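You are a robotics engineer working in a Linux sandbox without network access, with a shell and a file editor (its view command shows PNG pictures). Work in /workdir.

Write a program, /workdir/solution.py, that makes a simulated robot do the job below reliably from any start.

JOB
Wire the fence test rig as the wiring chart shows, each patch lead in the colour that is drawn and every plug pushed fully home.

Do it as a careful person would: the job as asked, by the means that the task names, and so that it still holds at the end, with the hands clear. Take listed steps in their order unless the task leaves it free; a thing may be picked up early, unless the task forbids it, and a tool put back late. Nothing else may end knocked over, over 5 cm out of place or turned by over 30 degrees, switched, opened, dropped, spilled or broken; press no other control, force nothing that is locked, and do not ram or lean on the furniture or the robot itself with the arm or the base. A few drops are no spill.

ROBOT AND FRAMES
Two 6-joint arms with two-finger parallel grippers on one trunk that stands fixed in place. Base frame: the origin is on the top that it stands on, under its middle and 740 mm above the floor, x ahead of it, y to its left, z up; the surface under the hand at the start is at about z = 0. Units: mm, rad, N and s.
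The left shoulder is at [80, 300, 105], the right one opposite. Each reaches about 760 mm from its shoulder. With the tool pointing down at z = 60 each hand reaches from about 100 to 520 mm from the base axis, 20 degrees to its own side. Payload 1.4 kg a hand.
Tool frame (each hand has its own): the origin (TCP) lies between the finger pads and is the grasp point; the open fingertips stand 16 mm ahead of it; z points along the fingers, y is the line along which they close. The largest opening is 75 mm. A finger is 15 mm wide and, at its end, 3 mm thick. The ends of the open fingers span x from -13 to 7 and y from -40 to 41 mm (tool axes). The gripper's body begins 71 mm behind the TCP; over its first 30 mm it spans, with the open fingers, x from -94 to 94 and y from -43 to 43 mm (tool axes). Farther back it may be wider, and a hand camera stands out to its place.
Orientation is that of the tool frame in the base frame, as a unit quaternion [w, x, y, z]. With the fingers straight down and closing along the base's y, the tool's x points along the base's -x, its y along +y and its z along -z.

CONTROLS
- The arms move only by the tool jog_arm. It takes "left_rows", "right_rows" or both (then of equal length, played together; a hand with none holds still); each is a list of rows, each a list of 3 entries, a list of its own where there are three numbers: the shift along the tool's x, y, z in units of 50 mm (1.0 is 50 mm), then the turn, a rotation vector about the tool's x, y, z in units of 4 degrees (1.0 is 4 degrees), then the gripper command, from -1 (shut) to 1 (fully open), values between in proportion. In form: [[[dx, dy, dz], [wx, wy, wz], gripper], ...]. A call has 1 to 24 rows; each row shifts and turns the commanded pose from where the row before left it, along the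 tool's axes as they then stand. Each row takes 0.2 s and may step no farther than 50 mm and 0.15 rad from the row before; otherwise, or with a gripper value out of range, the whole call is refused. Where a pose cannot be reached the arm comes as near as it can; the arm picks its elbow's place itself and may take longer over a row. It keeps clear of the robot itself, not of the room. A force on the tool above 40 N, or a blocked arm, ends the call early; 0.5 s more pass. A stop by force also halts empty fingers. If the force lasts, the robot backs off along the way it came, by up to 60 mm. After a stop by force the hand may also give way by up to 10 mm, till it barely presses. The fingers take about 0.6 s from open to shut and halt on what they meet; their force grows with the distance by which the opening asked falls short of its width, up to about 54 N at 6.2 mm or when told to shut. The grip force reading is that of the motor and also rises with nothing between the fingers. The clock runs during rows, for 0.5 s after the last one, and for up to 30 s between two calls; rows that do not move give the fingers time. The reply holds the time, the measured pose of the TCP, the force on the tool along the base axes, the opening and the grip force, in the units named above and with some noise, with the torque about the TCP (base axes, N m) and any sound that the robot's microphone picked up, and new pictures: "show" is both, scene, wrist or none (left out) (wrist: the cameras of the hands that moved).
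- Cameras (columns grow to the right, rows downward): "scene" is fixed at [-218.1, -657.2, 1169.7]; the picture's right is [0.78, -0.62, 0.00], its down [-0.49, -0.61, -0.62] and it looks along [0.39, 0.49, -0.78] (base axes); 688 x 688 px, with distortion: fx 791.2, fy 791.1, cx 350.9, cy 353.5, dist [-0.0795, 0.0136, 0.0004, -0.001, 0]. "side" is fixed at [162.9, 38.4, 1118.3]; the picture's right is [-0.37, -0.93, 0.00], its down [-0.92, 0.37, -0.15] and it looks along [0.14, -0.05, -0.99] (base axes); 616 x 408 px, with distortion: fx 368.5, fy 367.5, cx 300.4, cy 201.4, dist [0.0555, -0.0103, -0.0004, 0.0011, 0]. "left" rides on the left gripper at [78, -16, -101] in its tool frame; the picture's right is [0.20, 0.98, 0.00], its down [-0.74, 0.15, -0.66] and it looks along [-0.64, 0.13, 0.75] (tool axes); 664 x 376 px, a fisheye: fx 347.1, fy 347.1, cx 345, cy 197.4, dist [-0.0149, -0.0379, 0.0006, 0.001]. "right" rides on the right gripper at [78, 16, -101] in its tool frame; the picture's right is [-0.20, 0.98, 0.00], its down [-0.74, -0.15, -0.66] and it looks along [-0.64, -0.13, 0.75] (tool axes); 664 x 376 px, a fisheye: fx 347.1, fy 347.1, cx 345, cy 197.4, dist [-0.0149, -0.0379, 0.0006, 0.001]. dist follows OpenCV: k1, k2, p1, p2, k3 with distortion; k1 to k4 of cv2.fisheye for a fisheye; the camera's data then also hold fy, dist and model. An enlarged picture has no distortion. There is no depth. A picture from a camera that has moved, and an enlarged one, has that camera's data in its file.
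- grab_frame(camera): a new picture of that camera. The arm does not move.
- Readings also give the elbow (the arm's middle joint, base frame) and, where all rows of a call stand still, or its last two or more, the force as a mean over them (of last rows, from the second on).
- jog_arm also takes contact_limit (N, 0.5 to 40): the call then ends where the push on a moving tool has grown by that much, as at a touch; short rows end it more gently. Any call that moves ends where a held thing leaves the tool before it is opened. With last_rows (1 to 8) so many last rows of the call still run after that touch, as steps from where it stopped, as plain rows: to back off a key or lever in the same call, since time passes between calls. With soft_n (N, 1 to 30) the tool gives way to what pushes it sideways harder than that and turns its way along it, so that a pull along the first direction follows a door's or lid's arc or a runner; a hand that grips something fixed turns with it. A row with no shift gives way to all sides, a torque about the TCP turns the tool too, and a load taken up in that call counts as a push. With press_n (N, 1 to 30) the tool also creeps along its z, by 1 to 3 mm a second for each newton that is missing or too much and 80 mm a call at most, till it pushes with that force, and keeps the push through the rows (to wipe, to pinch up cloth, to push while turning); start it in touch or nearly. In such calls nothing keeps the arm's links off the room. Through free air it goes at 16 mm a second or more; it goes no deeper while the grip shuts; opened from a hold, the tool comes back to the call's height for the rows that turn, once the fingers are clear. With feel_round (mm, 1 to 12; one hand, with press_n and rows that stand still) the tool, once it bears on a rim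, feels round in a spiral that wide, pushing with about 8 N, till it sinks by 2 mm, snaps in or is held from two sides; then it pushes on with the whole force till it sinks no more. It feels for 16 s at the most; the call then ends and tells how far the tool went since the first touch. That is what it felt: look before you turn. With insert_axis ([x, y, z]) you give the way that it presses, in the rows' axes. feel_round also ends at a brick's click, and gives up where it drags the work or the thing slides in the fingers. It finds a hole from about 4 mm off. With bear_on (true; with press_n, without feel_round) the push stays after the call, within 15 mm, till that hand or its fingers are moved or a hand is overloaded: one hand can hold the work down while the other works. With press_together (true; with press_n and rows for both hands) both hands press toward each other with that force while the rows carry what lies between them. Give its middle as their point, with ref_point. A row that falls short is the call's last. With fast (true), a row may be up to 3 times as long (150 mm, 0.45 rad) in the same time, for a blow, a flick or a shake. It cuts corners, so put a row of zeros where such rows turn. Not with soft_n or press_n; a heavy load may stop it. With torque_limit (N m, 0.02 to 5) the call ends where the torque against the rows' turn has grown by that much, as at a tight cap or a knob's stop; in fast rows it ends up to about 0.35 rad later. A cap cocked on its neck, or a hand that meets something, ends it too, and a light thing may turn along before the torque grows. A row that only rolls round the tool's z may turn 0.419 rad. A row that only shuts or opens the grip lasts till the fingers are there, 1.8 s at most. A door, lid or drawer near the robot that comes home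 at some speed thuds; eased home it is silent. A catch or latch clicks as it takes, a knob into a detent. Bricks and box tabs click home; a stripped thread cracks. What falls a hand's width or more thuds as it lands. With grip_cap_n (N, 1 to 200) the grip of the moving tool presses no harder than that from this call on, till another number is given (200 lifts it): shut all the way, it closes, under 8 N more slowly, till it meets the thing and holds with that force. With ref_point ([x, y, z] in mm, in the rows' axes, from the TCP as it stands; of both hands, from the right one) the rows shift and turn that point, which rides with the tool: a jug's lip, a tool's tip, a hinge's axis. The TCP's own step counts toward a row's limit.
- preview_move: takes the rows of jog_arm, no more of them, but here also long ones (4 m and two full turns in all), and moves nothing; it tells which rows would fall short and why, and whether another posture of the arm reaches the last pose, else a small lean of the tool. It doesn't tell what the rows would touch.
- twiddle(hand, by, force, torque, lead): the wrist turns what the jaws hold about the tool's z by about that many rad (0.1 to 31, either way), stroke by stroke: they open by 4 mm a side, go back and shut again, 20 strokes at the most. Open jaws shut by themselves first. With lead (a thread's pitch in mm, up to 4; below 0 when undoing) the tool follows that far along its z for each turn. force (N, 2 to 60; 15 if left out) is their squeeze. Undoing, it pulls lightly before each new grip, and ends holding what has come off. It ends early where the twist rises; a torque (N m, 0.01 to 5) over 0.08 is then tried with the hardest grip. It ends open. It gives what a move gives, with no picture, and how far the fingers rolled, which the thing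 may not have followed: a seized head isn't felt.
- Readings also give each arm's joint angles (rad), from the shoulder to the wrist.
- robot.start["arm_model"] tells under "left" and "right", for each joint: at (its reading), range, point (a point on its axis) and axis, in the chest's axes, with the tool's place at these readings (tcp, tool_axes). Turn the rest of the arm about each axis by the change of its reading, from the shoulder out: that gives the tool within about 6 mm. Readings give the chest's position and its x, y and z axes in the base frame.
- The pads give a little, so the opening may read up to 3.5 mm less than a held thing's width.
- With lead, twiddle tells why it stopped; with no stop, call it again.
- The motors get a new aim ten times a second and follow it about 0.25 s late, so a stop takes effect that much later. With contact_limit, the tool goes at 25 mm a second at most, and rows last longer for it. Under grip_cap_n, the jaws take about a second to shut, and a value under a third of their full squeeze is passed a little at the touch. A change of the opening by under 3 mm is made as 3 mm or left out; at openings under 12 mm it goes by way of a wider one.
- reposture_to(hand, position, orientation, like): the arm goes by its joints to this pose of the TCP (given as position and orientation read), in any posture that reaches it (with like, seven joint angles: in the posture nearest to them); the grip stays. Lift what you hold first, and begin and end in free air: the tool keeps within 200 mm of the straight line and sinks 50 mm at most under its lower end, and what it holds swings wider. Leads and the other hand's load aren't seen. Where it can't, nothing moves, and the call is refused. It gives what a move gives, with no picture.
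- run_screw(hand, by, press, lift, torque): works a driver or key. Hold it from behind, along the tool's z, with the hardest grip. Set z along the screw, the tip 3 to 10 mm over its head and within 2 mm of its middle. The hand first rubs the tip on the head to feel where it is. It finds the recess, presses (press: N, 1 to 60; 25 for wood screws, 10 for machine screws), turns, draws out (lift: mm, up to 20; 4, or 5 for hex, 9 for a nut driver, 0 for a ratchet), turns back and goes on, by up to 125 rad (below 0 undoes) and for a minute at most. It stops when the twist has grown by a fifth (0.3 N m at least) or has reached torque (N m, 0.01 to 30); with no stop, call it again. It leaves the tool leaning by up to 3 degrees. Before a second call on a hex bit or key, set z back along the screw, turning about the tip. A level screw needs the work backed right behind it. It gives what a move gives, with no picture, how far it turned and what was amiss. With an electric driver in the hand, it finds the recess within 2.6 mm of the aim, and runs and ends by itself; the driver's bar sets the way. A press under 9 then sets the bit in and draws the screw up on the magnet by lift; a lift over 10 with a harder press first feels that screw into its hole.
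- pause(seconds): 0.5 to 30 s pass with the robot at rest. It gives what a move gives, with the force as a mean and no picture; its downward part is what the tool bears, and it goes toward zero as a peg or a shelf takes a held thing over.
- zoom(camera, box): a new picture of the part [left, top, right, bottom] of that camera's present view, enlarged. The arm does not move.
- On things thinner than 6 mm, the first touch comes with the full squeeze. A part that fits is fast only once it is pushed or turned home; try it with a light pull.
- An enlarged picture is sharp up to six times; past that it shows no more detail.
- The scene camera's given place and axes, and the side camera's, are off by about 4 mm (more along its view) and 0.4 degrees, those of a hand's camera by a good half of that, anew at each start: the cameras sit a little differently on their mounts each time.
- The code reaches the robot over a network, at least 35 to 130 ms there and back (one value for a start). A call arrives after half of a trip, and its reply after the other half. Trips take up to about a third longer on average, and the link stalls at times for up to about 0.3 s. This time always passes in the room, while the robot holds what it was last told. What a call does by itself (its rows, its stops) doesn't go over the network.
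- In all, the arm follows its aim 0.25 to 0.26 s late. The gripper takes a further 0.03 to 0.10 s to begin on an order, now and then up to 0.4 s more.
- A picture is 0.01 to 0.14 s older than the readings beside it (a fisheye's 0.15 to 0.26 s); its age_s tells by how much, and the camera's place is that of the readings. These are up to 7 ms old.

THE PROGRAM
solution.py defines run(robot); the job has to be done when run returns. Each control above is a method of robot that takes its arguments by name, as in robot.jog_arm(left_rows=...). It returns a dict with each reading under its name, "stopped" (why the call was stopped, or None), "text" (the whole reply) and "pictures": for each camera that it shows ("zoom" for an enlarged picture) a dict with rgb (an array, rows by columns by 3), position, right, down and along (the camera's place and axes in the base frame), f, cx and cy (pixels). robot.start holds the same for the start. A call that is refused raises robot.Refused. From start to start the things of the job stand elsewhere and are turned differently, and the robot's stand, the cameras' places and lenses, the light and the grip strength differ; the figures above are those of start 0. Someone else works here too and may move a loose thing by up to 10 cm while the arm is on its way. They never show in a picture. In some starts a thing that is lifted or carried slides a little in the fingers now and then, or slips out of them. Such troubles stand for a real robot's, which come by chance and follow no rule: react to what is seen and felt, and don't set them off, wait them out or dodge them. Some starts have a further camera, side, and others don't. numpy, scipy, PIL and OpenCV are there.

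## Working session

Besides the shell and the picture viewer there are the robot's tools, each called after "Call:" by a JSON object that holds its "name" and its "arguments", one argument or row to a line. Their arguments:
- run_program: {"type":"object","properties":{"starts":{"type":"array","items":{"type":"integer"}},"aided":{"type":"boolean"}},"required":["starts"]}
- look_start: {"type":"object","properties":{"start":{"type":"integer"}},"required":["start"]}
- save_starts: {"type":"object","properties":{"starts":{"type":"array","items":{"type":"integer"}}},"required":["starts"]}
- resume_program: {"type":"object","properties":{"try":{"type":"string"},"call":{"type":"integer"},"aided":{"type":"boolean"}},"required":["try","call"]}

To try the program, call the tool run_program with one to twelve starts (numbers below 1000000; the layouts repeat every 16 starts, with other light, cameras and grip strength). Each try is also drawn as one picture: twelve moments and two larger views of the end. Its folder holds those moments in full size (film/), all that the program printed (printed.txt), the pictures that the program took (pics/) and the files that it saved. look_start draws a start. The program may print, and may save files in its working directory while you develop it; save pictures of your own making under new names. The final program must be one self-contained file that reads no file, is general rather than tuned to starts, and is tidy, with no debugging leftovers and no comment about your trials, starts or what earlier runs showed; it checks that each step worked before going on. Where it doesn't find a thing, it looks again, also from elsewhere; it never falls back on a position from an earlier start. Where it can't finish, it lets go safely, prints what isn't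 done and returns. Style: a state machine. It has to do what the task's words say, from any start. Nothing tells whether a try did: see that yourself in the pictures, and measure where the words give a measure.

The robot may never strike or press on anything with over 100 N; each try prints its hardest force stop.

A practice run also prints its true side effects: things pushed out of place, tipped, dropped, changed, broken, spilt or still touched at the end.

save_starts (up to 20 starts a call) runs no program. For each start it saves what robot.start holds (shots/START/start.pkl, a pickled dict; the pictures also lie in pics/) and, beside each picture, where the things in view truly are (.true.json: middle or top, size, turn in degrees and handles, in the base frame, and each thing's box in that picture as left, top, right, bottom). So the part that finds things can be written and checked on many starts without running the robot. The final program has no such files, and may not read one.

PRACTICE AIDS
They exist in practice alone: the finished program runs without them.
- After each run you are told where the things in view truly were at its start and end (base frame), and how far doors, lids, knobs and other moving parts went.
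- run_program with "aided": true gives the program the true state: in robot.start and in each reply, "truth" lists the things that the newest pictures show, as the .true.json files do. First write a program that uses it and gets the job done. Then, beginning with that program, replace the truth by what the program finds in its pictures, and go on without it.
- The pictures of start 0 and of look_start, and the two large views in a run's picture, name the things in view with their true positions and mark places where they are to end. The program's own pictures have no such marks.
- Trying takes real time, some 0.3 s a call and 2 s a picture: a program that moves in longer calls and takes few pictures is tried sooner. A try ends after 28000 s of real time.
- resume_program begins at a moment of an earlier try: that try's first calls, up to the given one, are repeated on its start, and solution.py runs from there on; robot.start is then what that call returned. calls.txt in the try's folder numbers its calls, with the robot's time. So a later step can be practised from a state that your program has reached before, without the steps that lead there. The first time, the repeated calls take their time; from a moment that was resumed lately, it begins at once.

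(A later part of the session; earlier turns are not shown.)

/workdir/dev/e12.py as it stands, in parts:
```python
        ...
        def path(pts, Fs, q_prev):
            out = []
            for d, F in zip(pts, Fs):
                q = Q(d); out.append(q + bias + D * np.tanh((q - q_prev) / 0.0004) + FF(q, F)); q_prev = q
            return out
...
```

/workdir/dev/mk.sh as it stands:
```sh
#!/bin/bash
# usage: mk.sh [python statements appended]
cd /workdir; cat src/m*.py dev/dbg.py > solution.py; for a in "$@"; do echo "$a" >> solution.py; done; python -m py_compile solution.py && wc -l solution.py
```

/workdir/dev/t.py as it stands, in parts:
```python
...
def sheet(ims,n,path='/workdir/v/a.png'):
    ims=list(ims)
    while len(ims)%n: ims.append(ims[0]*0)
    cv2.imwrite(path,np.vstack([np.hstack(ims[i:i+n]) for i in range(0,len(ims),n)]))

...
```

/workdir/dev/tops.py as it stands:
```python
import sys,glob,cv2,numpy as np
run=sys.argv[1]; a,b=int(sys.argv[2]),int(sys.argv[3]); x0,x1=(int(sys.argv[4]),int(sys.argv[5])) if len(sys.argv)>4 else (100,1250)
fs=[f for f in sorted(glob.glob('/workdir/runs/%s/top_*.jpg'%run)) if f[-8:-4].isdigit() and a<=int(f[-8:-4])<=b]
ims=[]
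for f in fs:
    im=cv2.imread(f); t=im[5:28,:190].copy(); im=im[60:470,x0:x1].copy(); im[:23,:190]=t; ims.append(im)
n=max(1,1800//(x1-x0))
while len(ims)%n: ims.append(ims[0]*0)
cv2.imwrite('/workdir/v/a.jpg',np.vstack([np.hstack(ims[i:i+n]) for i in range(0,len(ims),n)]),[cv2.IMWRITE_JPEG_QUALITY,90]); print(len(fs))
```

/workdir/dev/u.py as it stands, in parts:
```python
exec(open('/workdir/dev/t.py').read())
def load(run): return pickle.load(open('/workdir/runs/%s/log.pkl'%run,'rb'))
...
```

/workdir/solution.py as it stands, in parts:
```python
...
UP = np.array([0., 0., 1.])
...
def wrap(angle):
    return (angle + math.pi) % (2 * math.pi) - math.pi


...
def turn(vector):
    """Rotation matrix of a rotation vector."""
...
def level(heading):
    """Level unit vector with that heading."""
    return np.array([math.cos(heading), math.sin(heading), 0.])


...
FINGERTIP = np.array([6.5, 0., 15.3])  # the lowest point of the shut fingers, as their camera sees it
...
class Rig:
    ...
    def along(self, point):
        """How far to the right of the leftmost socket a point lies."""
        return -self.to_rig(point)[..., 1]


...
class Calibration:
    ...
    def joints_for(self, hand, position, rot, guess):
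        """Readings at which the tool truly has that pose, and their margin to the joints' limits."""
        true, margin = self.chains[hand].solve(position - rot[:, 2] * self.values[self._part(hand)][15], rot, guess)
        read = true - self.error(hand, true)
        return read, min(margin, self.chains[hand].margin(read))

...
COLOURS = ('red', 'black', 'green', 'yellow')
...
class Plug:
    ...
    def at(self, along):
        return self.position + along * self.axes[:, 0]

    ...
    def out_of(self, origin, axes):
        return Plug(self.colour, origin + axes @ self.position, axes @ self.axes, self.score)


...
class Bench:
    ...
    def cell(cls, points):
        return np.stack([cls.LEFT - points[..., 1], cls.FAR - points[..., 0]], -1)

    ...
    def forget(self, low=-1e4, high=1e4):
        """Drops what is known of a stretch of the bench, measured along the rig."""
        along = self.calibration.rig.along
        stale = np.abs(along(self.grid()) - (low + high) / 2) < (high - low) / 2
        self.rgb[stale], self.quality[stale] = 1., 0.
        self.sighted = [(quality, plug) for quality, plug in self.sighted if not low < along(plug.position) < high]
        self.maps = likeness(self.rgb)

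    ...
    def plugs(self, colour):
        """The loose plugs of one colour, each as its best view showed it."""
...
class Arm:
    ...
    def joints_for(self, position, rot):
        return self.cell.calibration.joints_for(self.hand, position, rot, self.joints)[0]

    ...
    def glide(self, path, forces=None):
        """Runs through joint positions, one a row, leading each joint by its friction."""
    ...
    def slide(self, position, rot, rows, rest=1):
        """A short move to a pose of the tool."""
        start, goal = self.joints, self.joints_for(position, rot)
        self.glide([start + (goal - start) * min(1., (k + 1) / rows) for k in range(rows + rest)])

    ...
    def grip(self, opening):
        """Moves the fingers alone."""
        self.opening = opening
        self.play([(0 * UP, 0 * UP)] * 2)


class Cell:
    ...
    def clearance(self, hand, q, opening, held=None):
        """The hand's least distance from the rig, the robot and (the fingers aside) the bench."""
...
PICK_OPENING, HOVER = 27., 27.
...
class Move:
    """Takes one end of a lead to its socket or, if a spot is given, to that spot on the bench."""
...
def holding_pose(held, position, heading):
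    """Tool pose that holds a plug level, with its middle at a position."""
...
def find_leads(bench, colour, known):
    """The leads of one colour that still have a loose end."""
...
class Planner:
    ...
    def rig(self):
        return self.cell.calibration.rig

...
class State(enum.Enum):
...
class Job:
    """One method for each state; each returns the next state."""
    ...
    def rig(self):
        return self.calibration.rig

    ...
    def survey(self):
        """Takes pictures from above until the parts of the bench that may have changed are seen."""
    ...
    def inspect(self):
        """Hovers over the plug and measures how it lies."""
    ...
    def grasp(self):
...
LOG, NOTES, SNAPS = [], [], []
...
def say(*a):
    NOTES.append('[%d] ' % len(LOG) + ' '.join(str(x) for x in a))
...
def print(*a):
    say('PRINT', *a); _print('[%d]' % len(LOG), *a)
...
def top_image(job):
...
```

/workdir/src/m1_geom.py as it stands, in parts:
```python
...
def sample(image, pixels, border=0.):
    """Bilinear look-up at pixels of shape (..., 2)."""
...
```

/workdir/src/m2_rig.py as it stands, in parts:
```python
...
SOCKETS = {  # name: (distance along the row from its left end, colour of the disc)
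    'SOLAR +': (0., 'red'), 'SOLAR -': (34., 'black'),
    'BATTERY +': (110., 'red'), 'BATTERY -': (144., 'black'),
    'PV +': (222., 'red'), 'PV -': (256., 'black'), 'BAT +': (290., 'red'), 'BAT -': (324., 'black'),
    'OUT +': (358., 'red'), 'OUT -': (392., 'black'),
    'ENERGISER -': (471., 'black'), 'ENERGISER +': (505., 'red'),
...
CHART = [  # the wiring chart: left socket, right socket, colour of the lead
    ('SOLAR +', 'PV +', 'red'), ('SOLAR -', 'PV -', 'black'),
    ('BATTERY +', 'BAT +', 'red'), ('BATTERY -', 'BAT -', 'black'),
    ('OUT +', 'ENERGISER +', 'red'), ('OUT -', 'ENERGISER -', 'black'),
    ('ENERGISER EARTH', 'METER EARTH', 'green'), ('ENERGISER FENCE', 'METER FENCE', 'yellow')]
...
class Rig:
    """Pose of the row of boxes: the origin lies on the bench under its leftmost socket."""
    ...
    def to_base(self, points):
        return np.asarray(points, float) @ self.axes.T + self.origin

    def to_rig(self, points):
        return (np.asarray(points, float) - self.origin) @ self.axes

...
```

View /workdir/v/a.jpg

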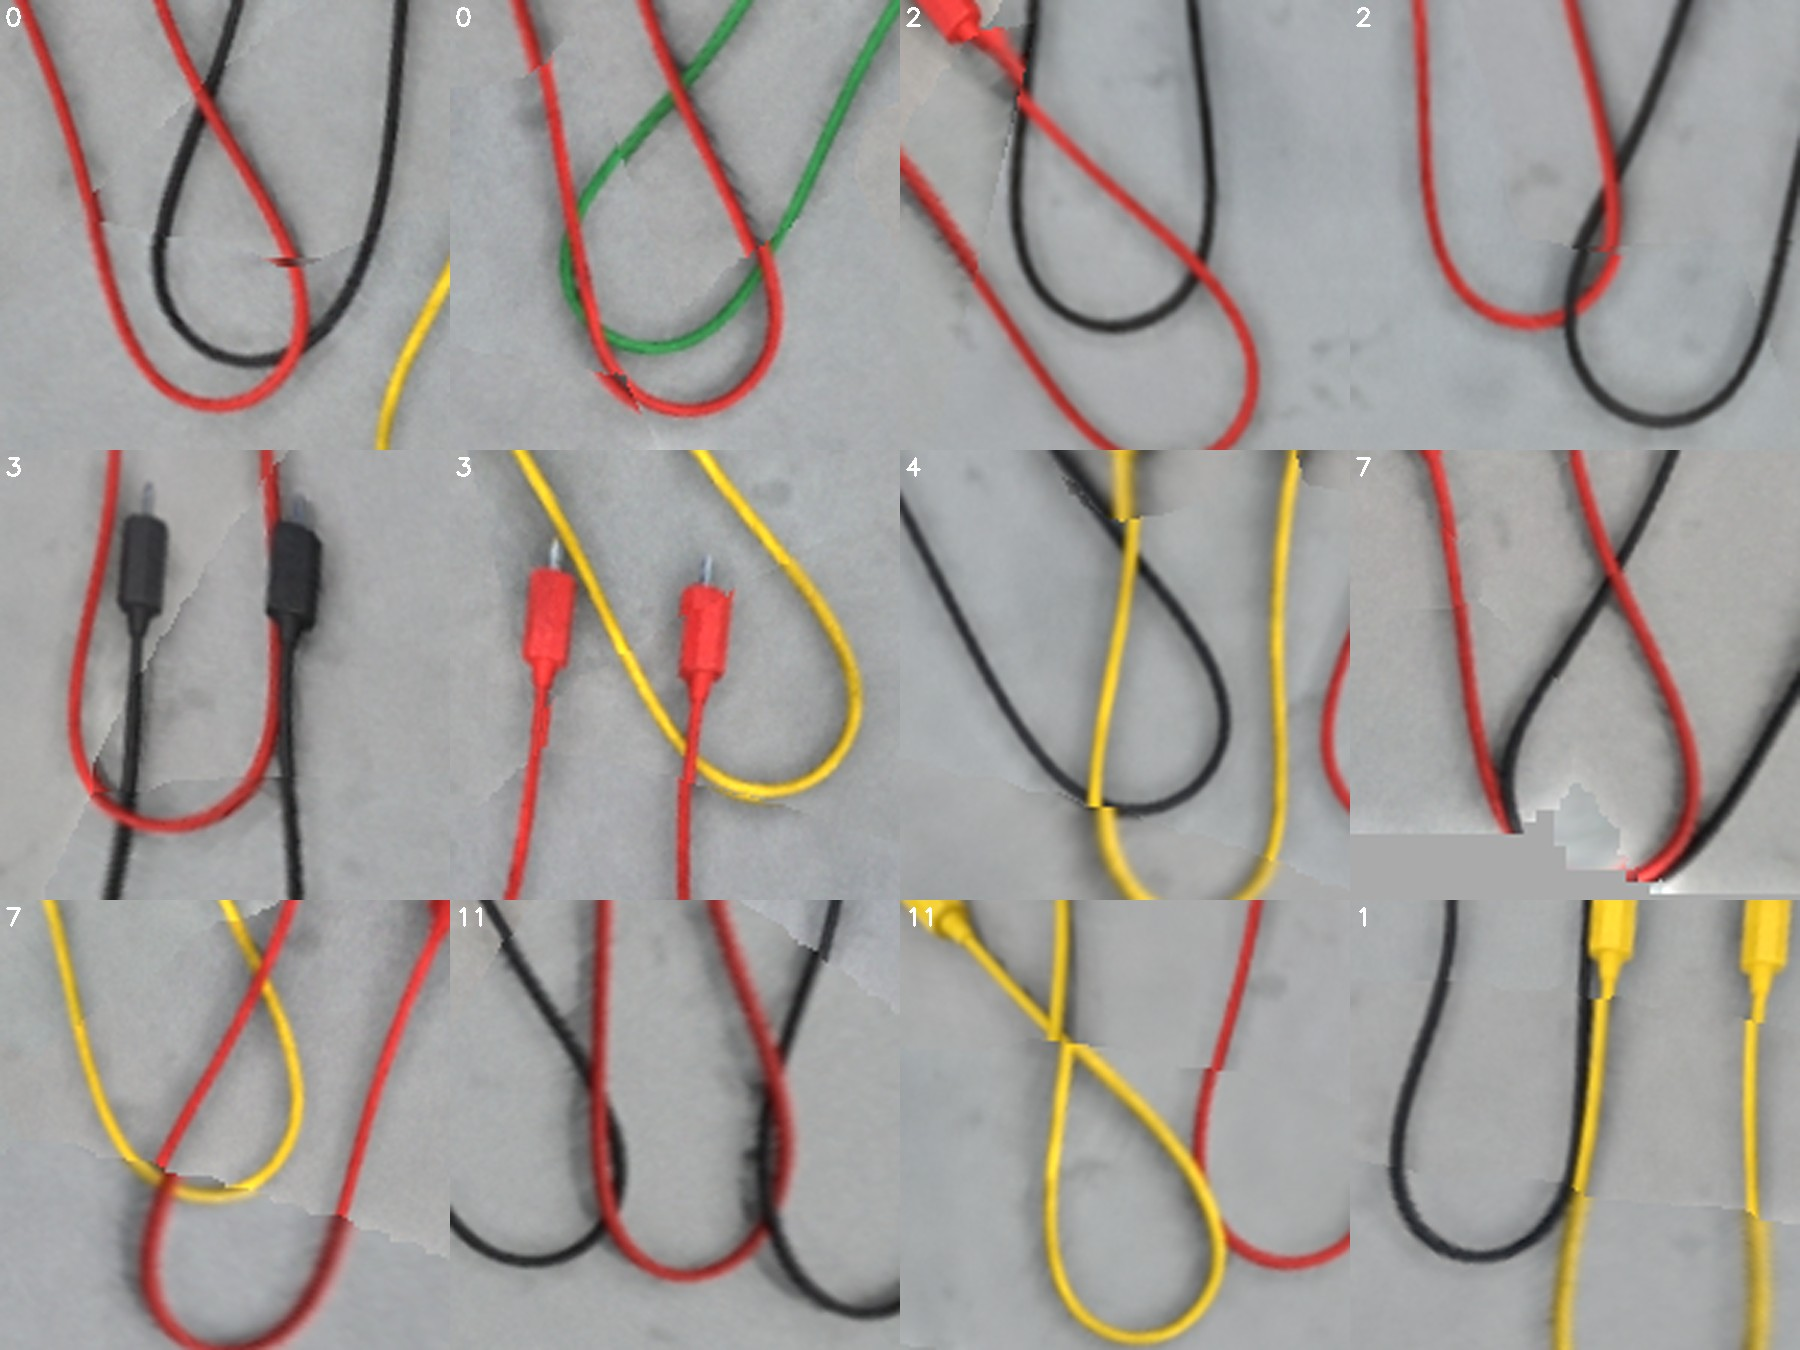

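```bash
cd /workdir; cat > dev/x2.py <<'E'

def carrying_pose(held, position, heading, pitch):
    level_rot = holding_pose(held, position, 0.)[1]
    rot = turn(UP * heading) @ turn([0., -pitch, 0.]) @ level_rot
    return position - rot @ held.position, rot
def air_joints(s, p, heading, guess):
    arm = s.arm; off = p - arm.chain.points[0]; az = math.atan2(off[1], off[0])
    share = np.clip((p[2] - 60) / 240, 0, 1)
    pose = carrying_pose(arm.held, p, heading + share * wrap(az - heading), math.radians(60) * np.clip((p[2] - 40) / 340, 0, 1))
    q, m = s.calibration.joints_for(arm.hand, *pose, guess)
    return q, m
def fly(s, pts, heading, pace=28.):
    arm = s.arm; cur = arm.held.out_of(*arm.pose).position
    pts = np.array([cur] + list(pts)); d = np.r_[0, np.cumsum(np.linalg.norm(np.diff(pts, axis=0), axis=1))]
    n = max(3, math.ceil(1.5 * d[-1] / pace)); t = np.arange(1, n + 1) / n; t = t - 0.6 * np.sin(2 * math.pi * t) / (2 * math.pi)
    q = arm.joints; path = []; ms = []; cl = []
    for x in t * d[-1]:
        q, m = air_joints(s, np.array([np.interp(x, d, pts[:, k]) for k in range(3)]), heading, q); path.append(q); ms.append(m); cl.append(s.cell.clearance(arm.hand, q, 14.))
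    say('fly to', pts[-1], 'rows', n, 'margin %.2f clear %.0f' % (min(ms), min(cl)))
    if min(ms) < 0.02 or min(cl) < 0: raise SystemError
    arm.glide(path + path[-1:])
    say(' at', arm.held.out_of(*arm.pose).position, 'w', arm.width)
SHOT = []
def shot(s, cam='scene'):
    im = np.asarray(s.cell.robot.grab_frame(camera=cam)['pictures'][cam]['rgb'])[..., ::-1].copy(); cv2.putText(im, str(len(LOG)), (5, 30), 0, 1, (0, 255, 255), 2)
    cv2.imwrite('shot_%04d.jpg' % len(LOG), im)
def relay(s, colour, u, end, hand, b, phi, a, X=None, shots=True):
    s.leads = [lead for c in COLOURS for lead in find_leads(s.bench, c, s.leads)]
    lead = min([l for l in s.leads if l.colour == colour], key=lambda l: abs(s.rig.along(l.ends[0].position) - u))
    s.move = Move(lead, end, 'PV +', hand, spot=np.r_[a, 7.]); s.arm = arm = s.cell.arms[hand]
    cv2.imwrite('top_%04d.jpg' % len(LOG), top_image(s))
    s.inspect(); s.grasp()
    p = arm.held.out_of(*arm.pose); h0 = p.heading; H = 460.; d = level(phi); b = np.r_[b, 0.]; a = np.r_[a, 0.]
    X = (lead.ends[1 - end].at(-30.) * [1, 1, 0]) if X is None else np.r_[X, 0.]
    fly(s, [p.position + 40 * UP, (p.position * [1, 1, 0] + X) / 2 + 130 * UP, X + 250 * UP], h0)
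    if shots: shot(s)
    fly(s, [X + H * UP], h0); shot(s)
    top = b + 75 * d
    fly(s, [top + H * UP], h0); shot(s)
    fly(s, [top + 410 * UP, top - 50 * d + 385 * UP, top - 130 * d + 340 * UP], phi)
    if shots: shot(s)
    mid = top - 130 * d + 340 * UP
    fly(s, [(mid + a + 30 * UP) / 2], phi)
    if shots: shot(s)
    fly(s, [a + 30 * UP], phi); shot(s)
    position, rot = holding_pose(arm.held, a + 8.4 * UP, phi); position[2] = max(position[2], 1. - (rot @ FINGERTIP)[2])
    arm.slide(position, rot, 4); arm.held = None; arm.grip(PICK_OPENING); arm.slide(position + HOVER * UP, rot, 3, 0)
    s.bench.forget(); s.survey(); s.move = None
    cv2.imwrite('top_%04d.jpg' % len(LOG), top_image(s))
    say('PLUGS', [(p.position[:2], round(math.degrees(p.heading))) for p in s.bench.plugs(colour)], 'wanted', b[:2], a[:2], math.degrees(phi))
def choose(s):
    relay(s, 'red', 560, 1, 'right', (345., -470.), -0.5, (315., -525.))
    relay(s, 'red', 250, 1, 'left', (340., 530.), 0.5, (310., 585.), X=(205., 25.))
    relay(s, 'yellow', 460, 1, 'right', (330., -190.), 0., (330., -260.), shots=False)
    return State.DONE
Job.choose = choose
E
python - <<'E'
import pickle,numpy as np
d=pickle.load(open('/workdir/dev/first2.pkl','rb')); print(d['n'],d['values'][-3:])
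print([(c,p[:2].round()) for q,c,p,a,s in d['sighted']][:3])
E
echo "X: " $(python -c "print(570-(480%307.5/0.75+60)-12, 656-(480/0.75+60))"); dev/mk.sh "REPLAY=('017_start2',$(python -c "import pickle;print(pickle.load(open('dev/first2.pkl','rb'))['n'])"))"; tail -1 solution.py
```

```text
71 [4.75956736e+02 2.68048280e+02 1.39341953e-02]
[('red', array([ 401., -301.])), ('red', array([437., -27.])), ('red', array([ 422., -347.]))]
X:  268.0 -44.0
1805 solution.py
REPLAY=('017_start2',71)
```

```bash
cd /workdir; python - <<'E'
s=open('dev/x2.py').read()
s=s.replace("(345., -470.), -0.5, (315., -525.)","(380., -570.), -0.4, (360., -625.)").replace("(340., 530.), 0.5, (310., 585.), X=(205., 25.)","(370., 510.), 0.3, (385., 450.), X=(262., -50.)").replace("(330., -190.), 0., (330., -260.)","(370., -300.), 0., (370., -360.)").replace("'red', 560","'red', 580").replace("'red', 250","'red', 270")
open('dev/x2.py','w').write(s)
E
dev/mk.sh "REPLAY=('017_start2',71)"; cat dev/x2.py >> solution.py
```

```text
1805 solution.py
```

Call:
{"name": "resume_program", "arguments": {
  "try": "017_start2",
  "call": 71
}}

```text
start 2: the program ran to its end; ended at 404 s after 114 calls; force stops 0; side effects: none; picture: runs/018_start2/film.png
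truly, at the start (base frame, mm): red patch lead middle [258.0, 108.0, 4.0]; red plug middle [326.0, 197.0, 7.0], turned -49.0 degrees; red plug middle [356.0, 156.0, 7.0], turned -52.0 degrees; black patch lead middle [273.0, 272.0, 3.0]; black plug middle [373.0, 319.0, 7.0], turned -78.0 degrees; black plug middle [383.0, 270.0, 7.0], turned -78.0 degrees; red patch lead middle [315.0, -26.0, 4.0]; red plug middle [419.0, 14.0, 7.0], turned -81.0 degrees; red plug middle [424.0, -37.0, 7.0], turned -84.0 degrees; black patch lead middle [315.0, 97.0, 3.0]; black plug middle [424.0, 119.0, 7.0], turned -92.0 degrees; black plug middle [422.0, 70.0, 7.0], turned -92.0 degrees; red patch lead middle [303.0, -372.0, 3.0]; red plug middle [390.0, -305.0, 7.0], turned -65.0 degrees; red plug middle [411.0, -350.0, 7.0], turned -65.0 degrees; black patch lead middle [277.0, -88.0, 4.0]
truly, at the end (base frame, mm): red patch lead middle [258.0, 108.0, 4.0]; red plug middle [326.0, 197.0, 7.0], turned -49.0 degrees; red plug middle [356.0, 156.0, 7.0], turned -52.0 degrees; black patch lead middle [273.0, 272.0, 3.0]; black plug middle [373.0, 319.0, 7.0], turned -78.0 degrees; black plug middle [383.0, 270.0, 7.0], turned -78.0 degrees; red patch lead middle [290.0, 458.0, 3.0]; red plug middle [400.0, 466.0, 8.0], turned -101.0 degrees; red plug middle [389.0, 445.0, 8.0], turned -75.0 degrees; black patch lead middle [315.0, 97.0, 3.0]; black plug middle [424.0, 119.0, 7.0], turned -92.0 degrees; black plug middle [422.0, 70.0, 7.0], turned -92.0 degrees; red patch lead middle [339.0, -568.0, 3.0]; red plug middle [440.0, -642.0, 8.0], turned -136.0 degrees; red plug middle [362.0, -667.0, 8.0], turned -142.0 degrees; black patch lead middle [305.0, -42.0, 3.0]
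```

```bash
cd /workdir; grep -n "fly\| at \|PLUGS\|PRINT" runs/018_start2/notes.txt | cut -c1-200; cat > dev/shots.py <<'E'
import sys,glob,cv2,numpy as np
fs=sorted(glob.glob('/workdir/runs/%s/shot_*.jpg'%sys.argv[1])); a,b=int(sys.argv[2]),int(sys.argv[3]); n=int(sys.argv[4]); k=float(sys.argv[5])
ims=[cv2.resize(cv2.imread(f),None,fx=k,fy=k,interpolation=cv2.INTER_AREA) for f in fs[a:b]]
while len(ims)%n: ims.append(ims[0]*0)
cv2.imwrite('/workdir/v/b.jpg',np.vstack([np.hstack(ims[i:i+n]) for i in range(0,len(ims),n)]),[cv2.IMWRITE_JPEG_QUALITY,88]); print(len(fs))
E
python dev/shots.py 018_start2 0 12 4 0.7; python dev/tops.py 018_start2 0 999 0 1344
```

```text
12:[79] fly to [ 373.1 -312.8  250. ] rows 14 margin 0.67 clear 36
13:[80]  at [ 371.  -312.1  252.2] w 13.3
14:[81] fly to [ 373.1 -312.8  460. ] rows 12 margin 0.69 clear 183
15:[82]  at [ 375.1 -315.3  456.7] w 13.3
16:[83] fly to [ 449.1 -599.2  460. ] rows 16 margin 0.87 clear 193
17:[84]  at [ 448.9 -600.1  455.7] w 13.3
18:[85] fly to [ 329.3 -548.6  340. ] rows 11 margin 0.82 clear 143
19:[86]  at [ 325.1 -549.7  342.4] w 13.3
20:[87] fly to [ 344.7 -586.8  185. ] rows 9 margin 0.80 clear 140
21:[88]  at [ 345.4 -586.7  183.7] w 13.3
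22:[89] fly to [ 360. -625.   30.] rows 9 margin 0.86 clear 51
23:[90]  at [ 360.3 -626.3   32.5] w 13.3
28:[108] PLUGS [(array([360.2, 160.2]), 38), (array([327. , 194.9]), 44), (array([426.1,  17.9]), 8), (array([433.7, -33.1]), 5)] wanted [ 380. -570.] [ 360. -625.] -22.918311805232932
36:[116] fly to [262. -50. 250.] rows 17 margin 0.81 clear 34
37:[117]  at [262.3 -48.3 250.7] w 13.3
38:[118] fly to [262. -50. 460.] rows 12 margin 0.84 clear 100
39:[119]  at [261.4 -53.6 456.2] w 13.3
40:[120] fly to [441.7 532.2 460. ] rows 33 margin 0.80 clear 127
41:[122]  at [442.2 534.  454.3] w 13.3
42:[123] fly to [317.5 493.7 340. ] rows 11 margin 0.73 clear 142
43:[124]  at [314.3 493.5 340.8] w 13.3
44:[125] fly to [351.2 471.9 185. ] rows 9 margin 0.67 clear 138
45:[126]  at [350.9 470.1 183.6] w 13.3
46:[127] fly to [385. 450.  30.] rows 9 margin 0.66 clear 49
47:[128]  at [383.6 450.2  31.7] w 13.3
52:[149] PLUGS [(array([321.9, 193.7]), 42), (array([352. , 151.9]), 38), (array([386. , 448.4]), 12), (array([396.3, 472.1]), -9), (array([ 454.1, -634.9]), -44)] wanted [370. 510.] [385. 450.] 17.18
60:[156] fly to [ 347.  -200.3  250. ] rows 14 margin 0.52 clear 36
61:[157]  at [ 346.  -200.5  250.3] w 13.3
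62:[157] fly to [ 347.  -200.3  460. ] rows 12 margin 0.66 clear 181
63:[158]  at [ 348.1 -199.8  456.6] w 13.3
64:[159] fly to [ 445. -300.  460.] rows 8 margin 0.83 clear 227
65:[160]  at [ 446.2 -299.1  457.5] w 13.3
66:[161] fly to [ 315. -300.  340.] rows 11 margin 0.47 clear 229
67:[162]  at [ 314.5 -299.3  338.1] w 13.3
68:[162] fly to [ 342.5 -330.   185. ] rows 9 margin 0.47 clear 50
69:[163]  at [ 342.8 -329.6  180.6] w 13.3
70:[163] fly to [ 370. -360.   30.] rows 9 margin 0.55 clear 47
71:[164]  at [ 369.5 -358.4   28.6] w 13.3
76:[185] PLUGS [(array([ 373.6, -360.3]), -1), (array([ 397.5, -310.7]), -1)] wanted [ 370. -300.] [ 370. -360.] 0.0
15
4
```

View /workdir/v/b.jpg

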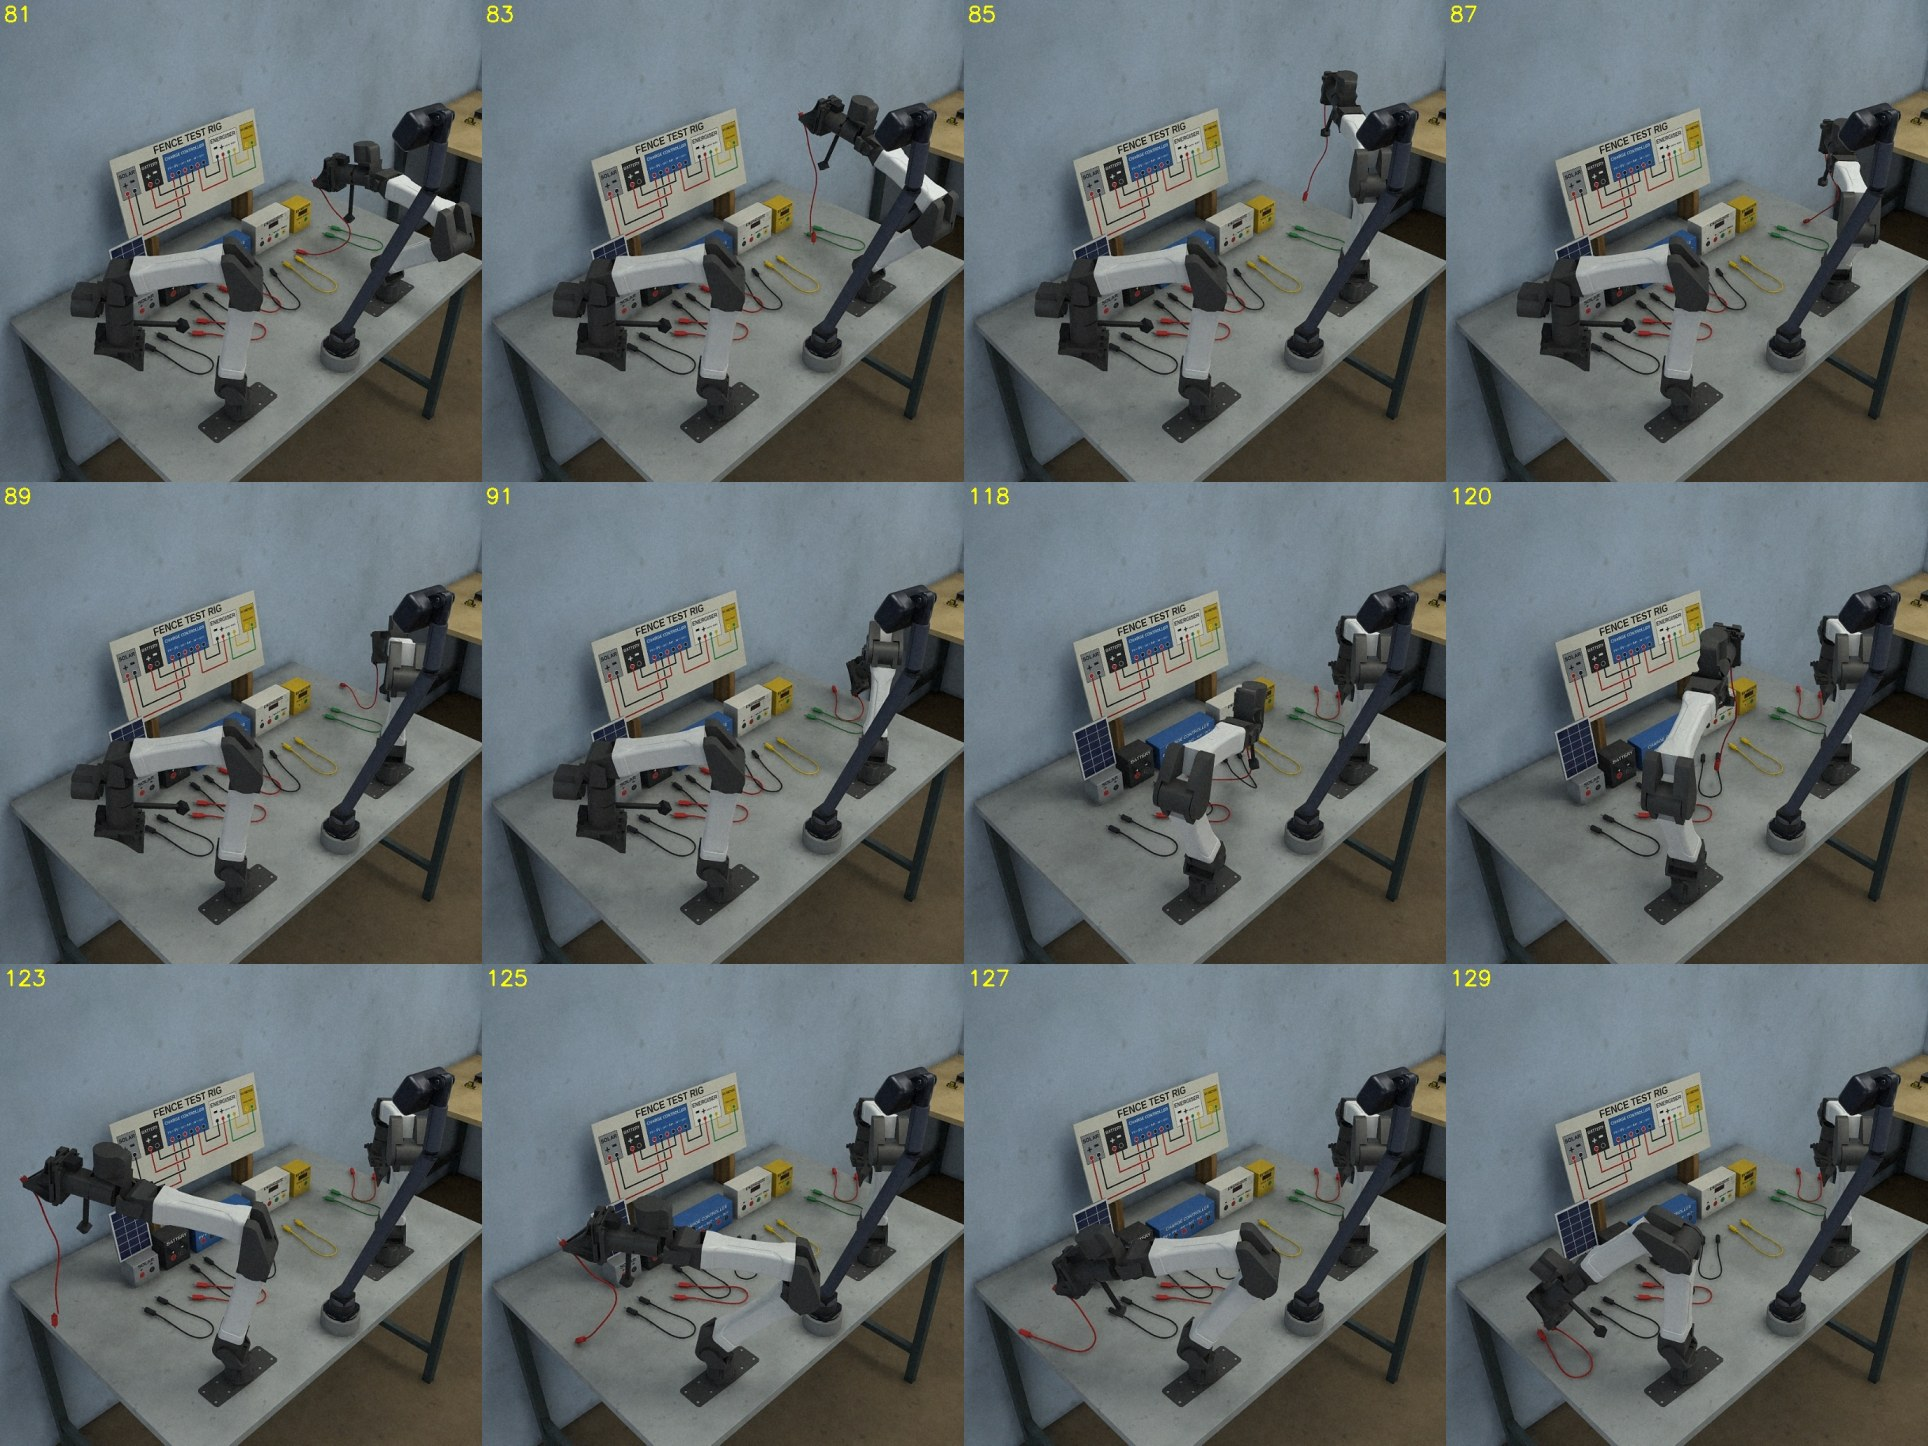

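View /workdir/v/a.jpg

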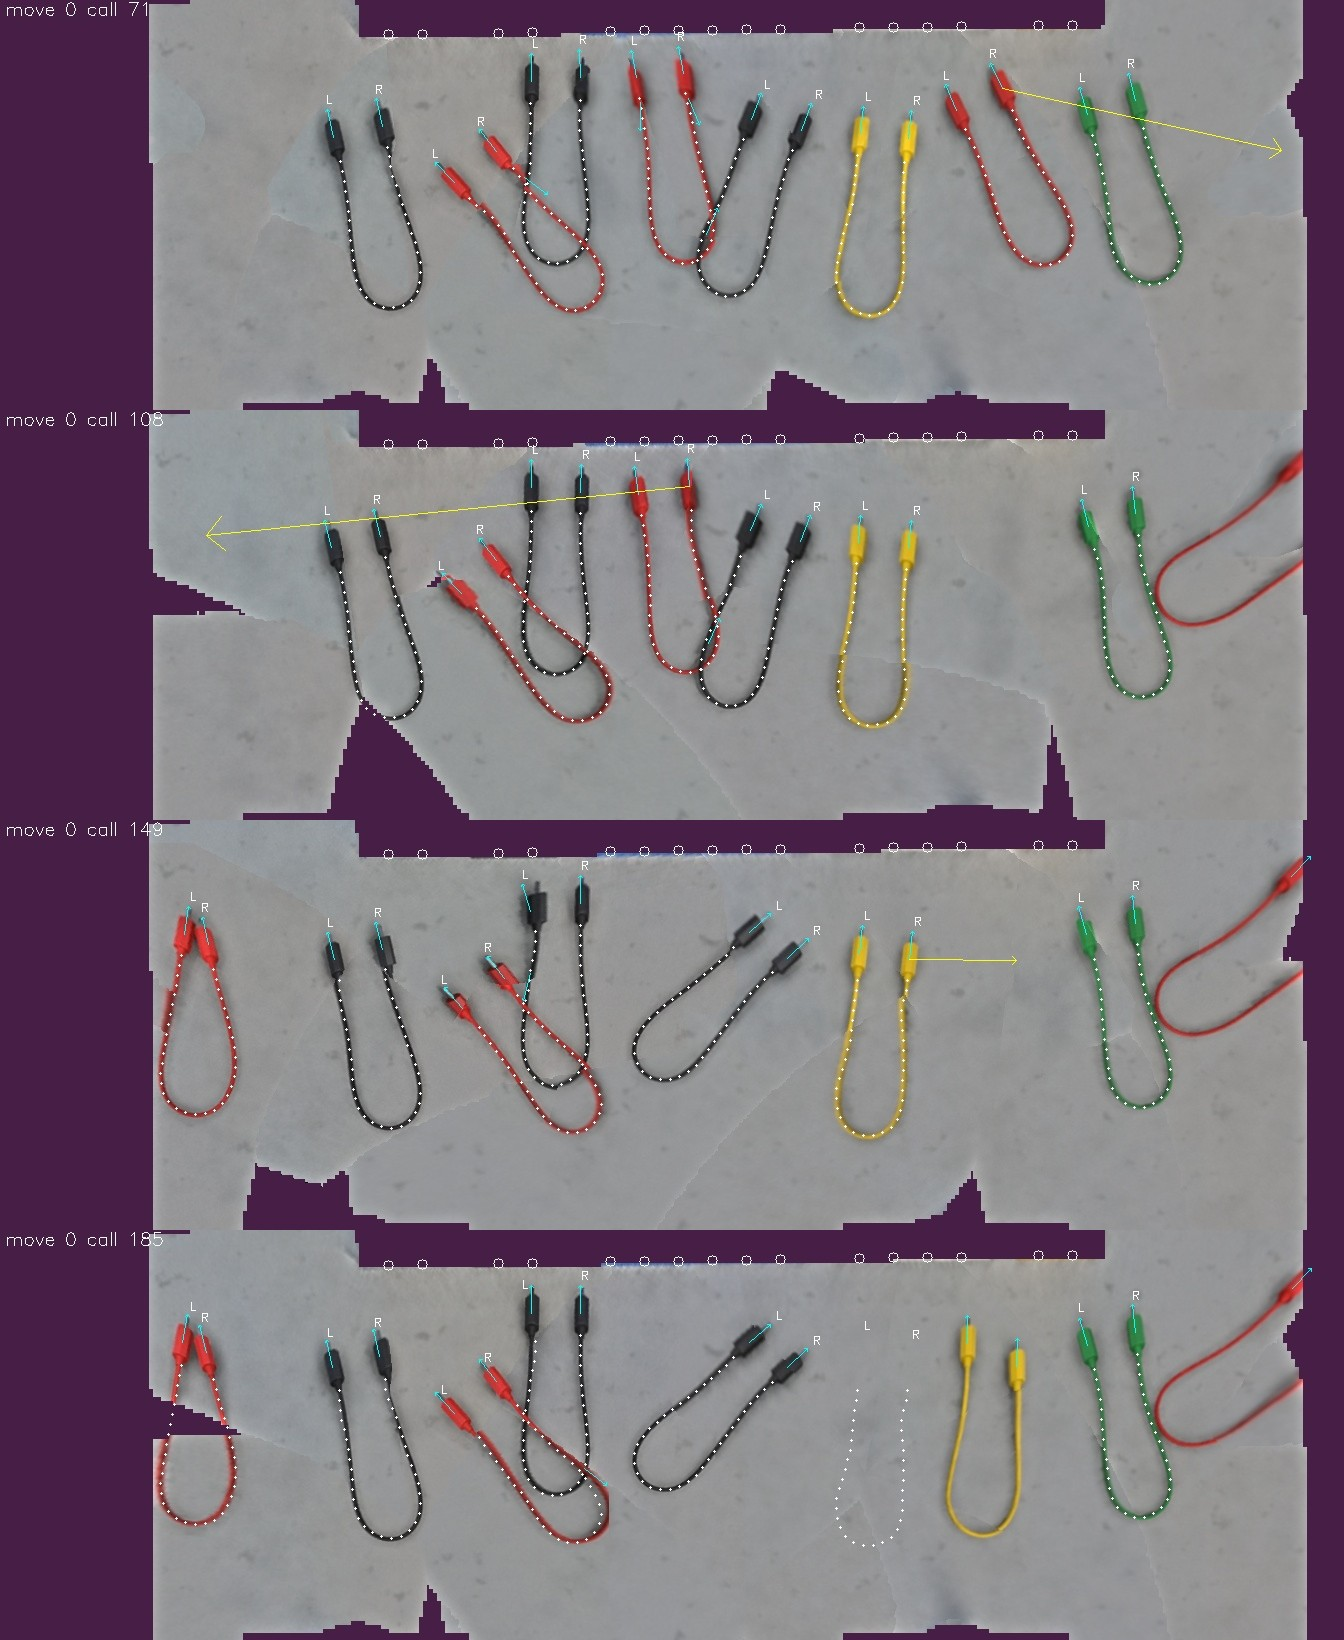

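```bash
cd /workdir; cat > /tmp/a.py <<'E'
exec(open('/workdir/dev/t.py').read())
import re
rows=[]
for s in (0,1,2,3,4,5,7,11):
    d=pickle.load(open('dev/first%d.pkl'%s,'rb')); rig=Rig(*d['values'][-3:])
    P=[(c,p,math.degrees(math.atan2(a[1,0],a[0,0]))) for q,c,p,a,sc in sorted(d['sighted'],key=lambda e:-e[4]) if sc>1.1]
    L=open('runs/017_start%d/notes.txt'%s).read().split('\n'); M=[]
    for i,l in enumerate(L):
        m=re.search(r'MOVE \d+: (\w+) (\w+) end (\d) u=(\S+) hd=(\S+) -> (.*?) ?(spot.*)?$',l)
        if m:
            f=next((x for x in L[i:i+6] if ' fit ' in x),None)
            if f: M.append((m.group(2),int(m.group(3)),float(m.group(5)),m.group(6).strip(),m.group(7),np.array([float(x) for x in re.search(r'\[([^\]]*)\] moved',f).group(1).split()])))
    for a,b in zip(M,M[1:]):
        if a[0]==b[0] and a[4] is None and any(a[3] in w and b[3] in w and a[3]!=b[3] for w in CHART):
            near=[x for x in P if x[0]==a[0] and np.linalg.norm(x[1][:2]-a[5][:2])<10]
            oth=[x for x in P if x[0]==a[0] and 30<np.linalg.norm(x[1][:2]-a[5][:2])<65]
            if near and oth:
                B0=oth[0]; w=2*a[1]-1; du=lambda p:(-rig.to_rig(p)[0],rig.along(p))
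                (dA,uA),(dB,uB),(dB1,uB1)=du(a[5]),du(B0[1]),du(b[5]); us=SOCKETS[a[3]][0]
                rows.append((w*(us-uA),'s%-2d %-6s A moves %4.0f from depth %3.0f | B depth %3.0f -> %3.0f, shift %4.0f, heading %4.0f -> %4.0f, gap to socket %4.0f'%(s,a[0],w*(us-uA),dA,dB,dB1,w*(uB1-uB),w*B0[2],w*b[2],w*(us-uB1))))
for _,r in sorted(rows): print(r)
ims=[]
for s in (0,1,2,3,5,7,11,4):
    d=pickle.load(open('dev/first%d.pkl'%s,'rb')); rig=Rig(*d['values'][-3:]); print(s,d['values'][-3:]*[1,1,57.3])
    st=pickle.load(open('shots/%d/start.pkl'%s,'rb')); c=st['pictures']['scene']
    u,dp=np.meshgrid(np.arange(-500,1200,4.),np.arange(350,-700,-4.)); pts=rig.to_base(np.stack([dp,-u,0*u],-1))
    R=np.array([c['right'],c['down'],c['along']]); K=np.array([[c['f'],0,c['cx']],[0,c.get('fy',c['f']),c['cy']],[0,0,1.]])
    px=cv2.projectPoints(((pts-c['position'])@R.T).reshape(-1,3),np.zeros(3),np.zeros(3),K,np.array(c.get('dist',[0]*5),float))[0].reshape(u.shape+(2,))
    im=sample(np.asarray(c['rgb'],np.float32),px)[...,::-1].astype(np.uint8).copy()
    for uu in (-300,-240,915,1000): cv2.line(im,((uu+500)//4,0),((uu+500)//4,300),(0,255,255) if uu in(-240,915) else (255,255,0),1)
    for dd in (100,-500): cv2.line(im,(0,(350-dd)//4),(500,(350-dd)//4),(0,255,255),1)
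    cv2.putText(im,str(s),(5,20),0,0.7,(0,255,255),2); ims.append(im)
sheet(ims,4,'/workdir/v/a.jpg')
E
python /tmp/a.py
```

```text
s0  black  A moves -130 from depth  37 | B depth  42 ->  65, shift -140, heading   14 ->    9, gap to socket   51
s5  black  A moves  -26 from depth  92 | B depth  76 ->  47, shift  -13, heading  -15 ->   -0, gap to socket   39
s11 black  A moves  -25 from depth  91 | B depth  94 ->  62, shift  -28, heading    7 ->   15, gap to socket   55
s0  green  A moves  -23 from depth  83 | B depth  52 ->  46, shift    1, heading  -30 ->  -35, gap to socket   15
s4  green  A moves  -23 from depth  64 | B depth  56 ->  41, shift   -9, heading   -5 ->   -2, gap to socket   35
s1  black  A moves  -22 from depth  90 | B depth  74 ->  48, shift  -23, heading  -16 ->    0, gap to socket   51
s5  green  A moves   -4 from depth 148 | B depth 140 ->  99, shift  -43, heading   -6 ->   42, gap to socket   86
s1  black  A moves   -3 from depth  95 | B depth  90 ->  67, shift  -21, heading   -2 ->   17, gap to socket   69
s2  black  A moves   -2 from depth  54 | B depth  46 ->  54, shift   -3, heading   -3 ->  -10, gap to socket   50
s4  black  A moves   10 from depth  65 | B depth  59 ->  55, shift   -8, heading   -0 ->   15, gap to socket   67
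s11 black  A moves   13 from depth 136 | B depth 139 ->  98, shift  -46, heading    7 -> -127, gap to socket  109
s3  black  A moves   15 from depth 101 | B depth 104 ->  81, shift  -25, heading    5 ->   33, gap to socket   87
s7  black  A moves   21 from depth  44 | B depth  39 ->  40, shift   10, heading    4 ->    9, gap to socket   64
s5  black  A moves   30 from depth  48 | B depth  52 ->  58, shift    1, heading    8 ->    0, gap to socket   77
s7  black  A moves   54 from depth  65 | B depth  52 ->  47, shift    3, heading  -14 ->   15, gap to socket   99
s1  red    A moves   57 from depth  54 | B depth  43 ->  43, shift   -3, heading  -14 ->   15, gap to socket  108
s0  red    A moves   59 from depth 114 | B depth 129 -> 125, shift   -9, heading   25 ->   54, gap to socket  114
s3  red    A moves   61 from depth 116 | B depth 105 ->  94, shift  -12, heading   -7 ->   39, gap to socket  119
s0  black  A moves   66 from depth  88 | B depth  60 ->  57, shift   -2, heading  -13 ->   22, gap to socket  113
s2  red    A moves   67 from depth 152 | B depth 119 ->  83, shift   -5, heading  -38 ->   37, gap to socket  112
s4  red    A moves   71 from depth  86 | B depth  77 ->  75, shift   -6, heading   -5 ->   31, gap to socket  124
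s5  red    A moves   77 from depth 152 | B depth 151 -> 133, shift   -8, heading   -0 ->   61, gap to socket  139
s4  black  A moves   80 from depth  69 | B depth  90 ->  93, shift   -1, heading   29 ->   43, gap to socket  127
s3  green  A moves  112 from depth 145 | B depth 116 ->  95, shift   -2, heading  -34 ->   47, gap to socket  158
s11 green  A moves  131 from depth 179 | B depth 148 -> 115, shift   -2, heading  -38 ->   56, gap to socket  175
s2  yellow A moves  132 from depth 115 | B depth 106 ->  98, shift   -4, heading   -7 ->   57, gap to socket  183
s1  green  A moves  136 from depth  74 | B depth  68 ->  65, shift    5, heading   -7 ->   41, gap to socket  181
s7  green  A moves  138 from depth  52 | B depth  40 ->  42, shift    7, heading   -8 ->   38, gap to socket  184
s3  black  A moves  139 from depth 144 | B depth 138 ->  71, shift   70, heading   -2 ->   47, gap to socket  119
s3  yellow A moves  141 from depth  77 | B depth 100 -> 105, shift   -3, heading   32 ->   37, gap to socket  186
s0  red    A moves  157 from depth 105 | B depth  86 ->  75, shift    4, heading  -16 ->   51, gap to socket  193
s2  green  A moves  158 from depth  94 | B depth  76 ->  71, shift    8, heading  -15 ->   50, gap to socket  199
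s5  red    A moves  162 from depth  92 | B depth  87 ->  91, shift    5, heading    0 ->   52, gap to socket  205
s1  yellow A moves  168 from depth 156 | B depth 146 -> 133, shift   14, heading   -4 ->   75, gap to socket  201
s11 yellow A moves  188 from depth 109 | B depth  81 ->  87, shift   -1, heading    4 ->    1, gap to socket  148
s0  red    A moves  197 from depth  79 | B depth  62 ->  61, shift   10, heading  -13 ->   51, gap to socket  226
s5  red    A moves  199 from depth  73 | B depth  49 ->  69, shift   36, heading  -26 ->   39, gap to socket  212
0 [430.35 309.88  -0.55]
1 [448.71 334.01   3.53]
2 [475.96 268.05   0.8 ]
3 [477.57 369.36   1.04]
5 [478.96 274.42   1.88]
7 [415.96 412.56  -0.11]
11 [447.86 233.01   3.06]
4 [461.66 216.79   0.97]
```

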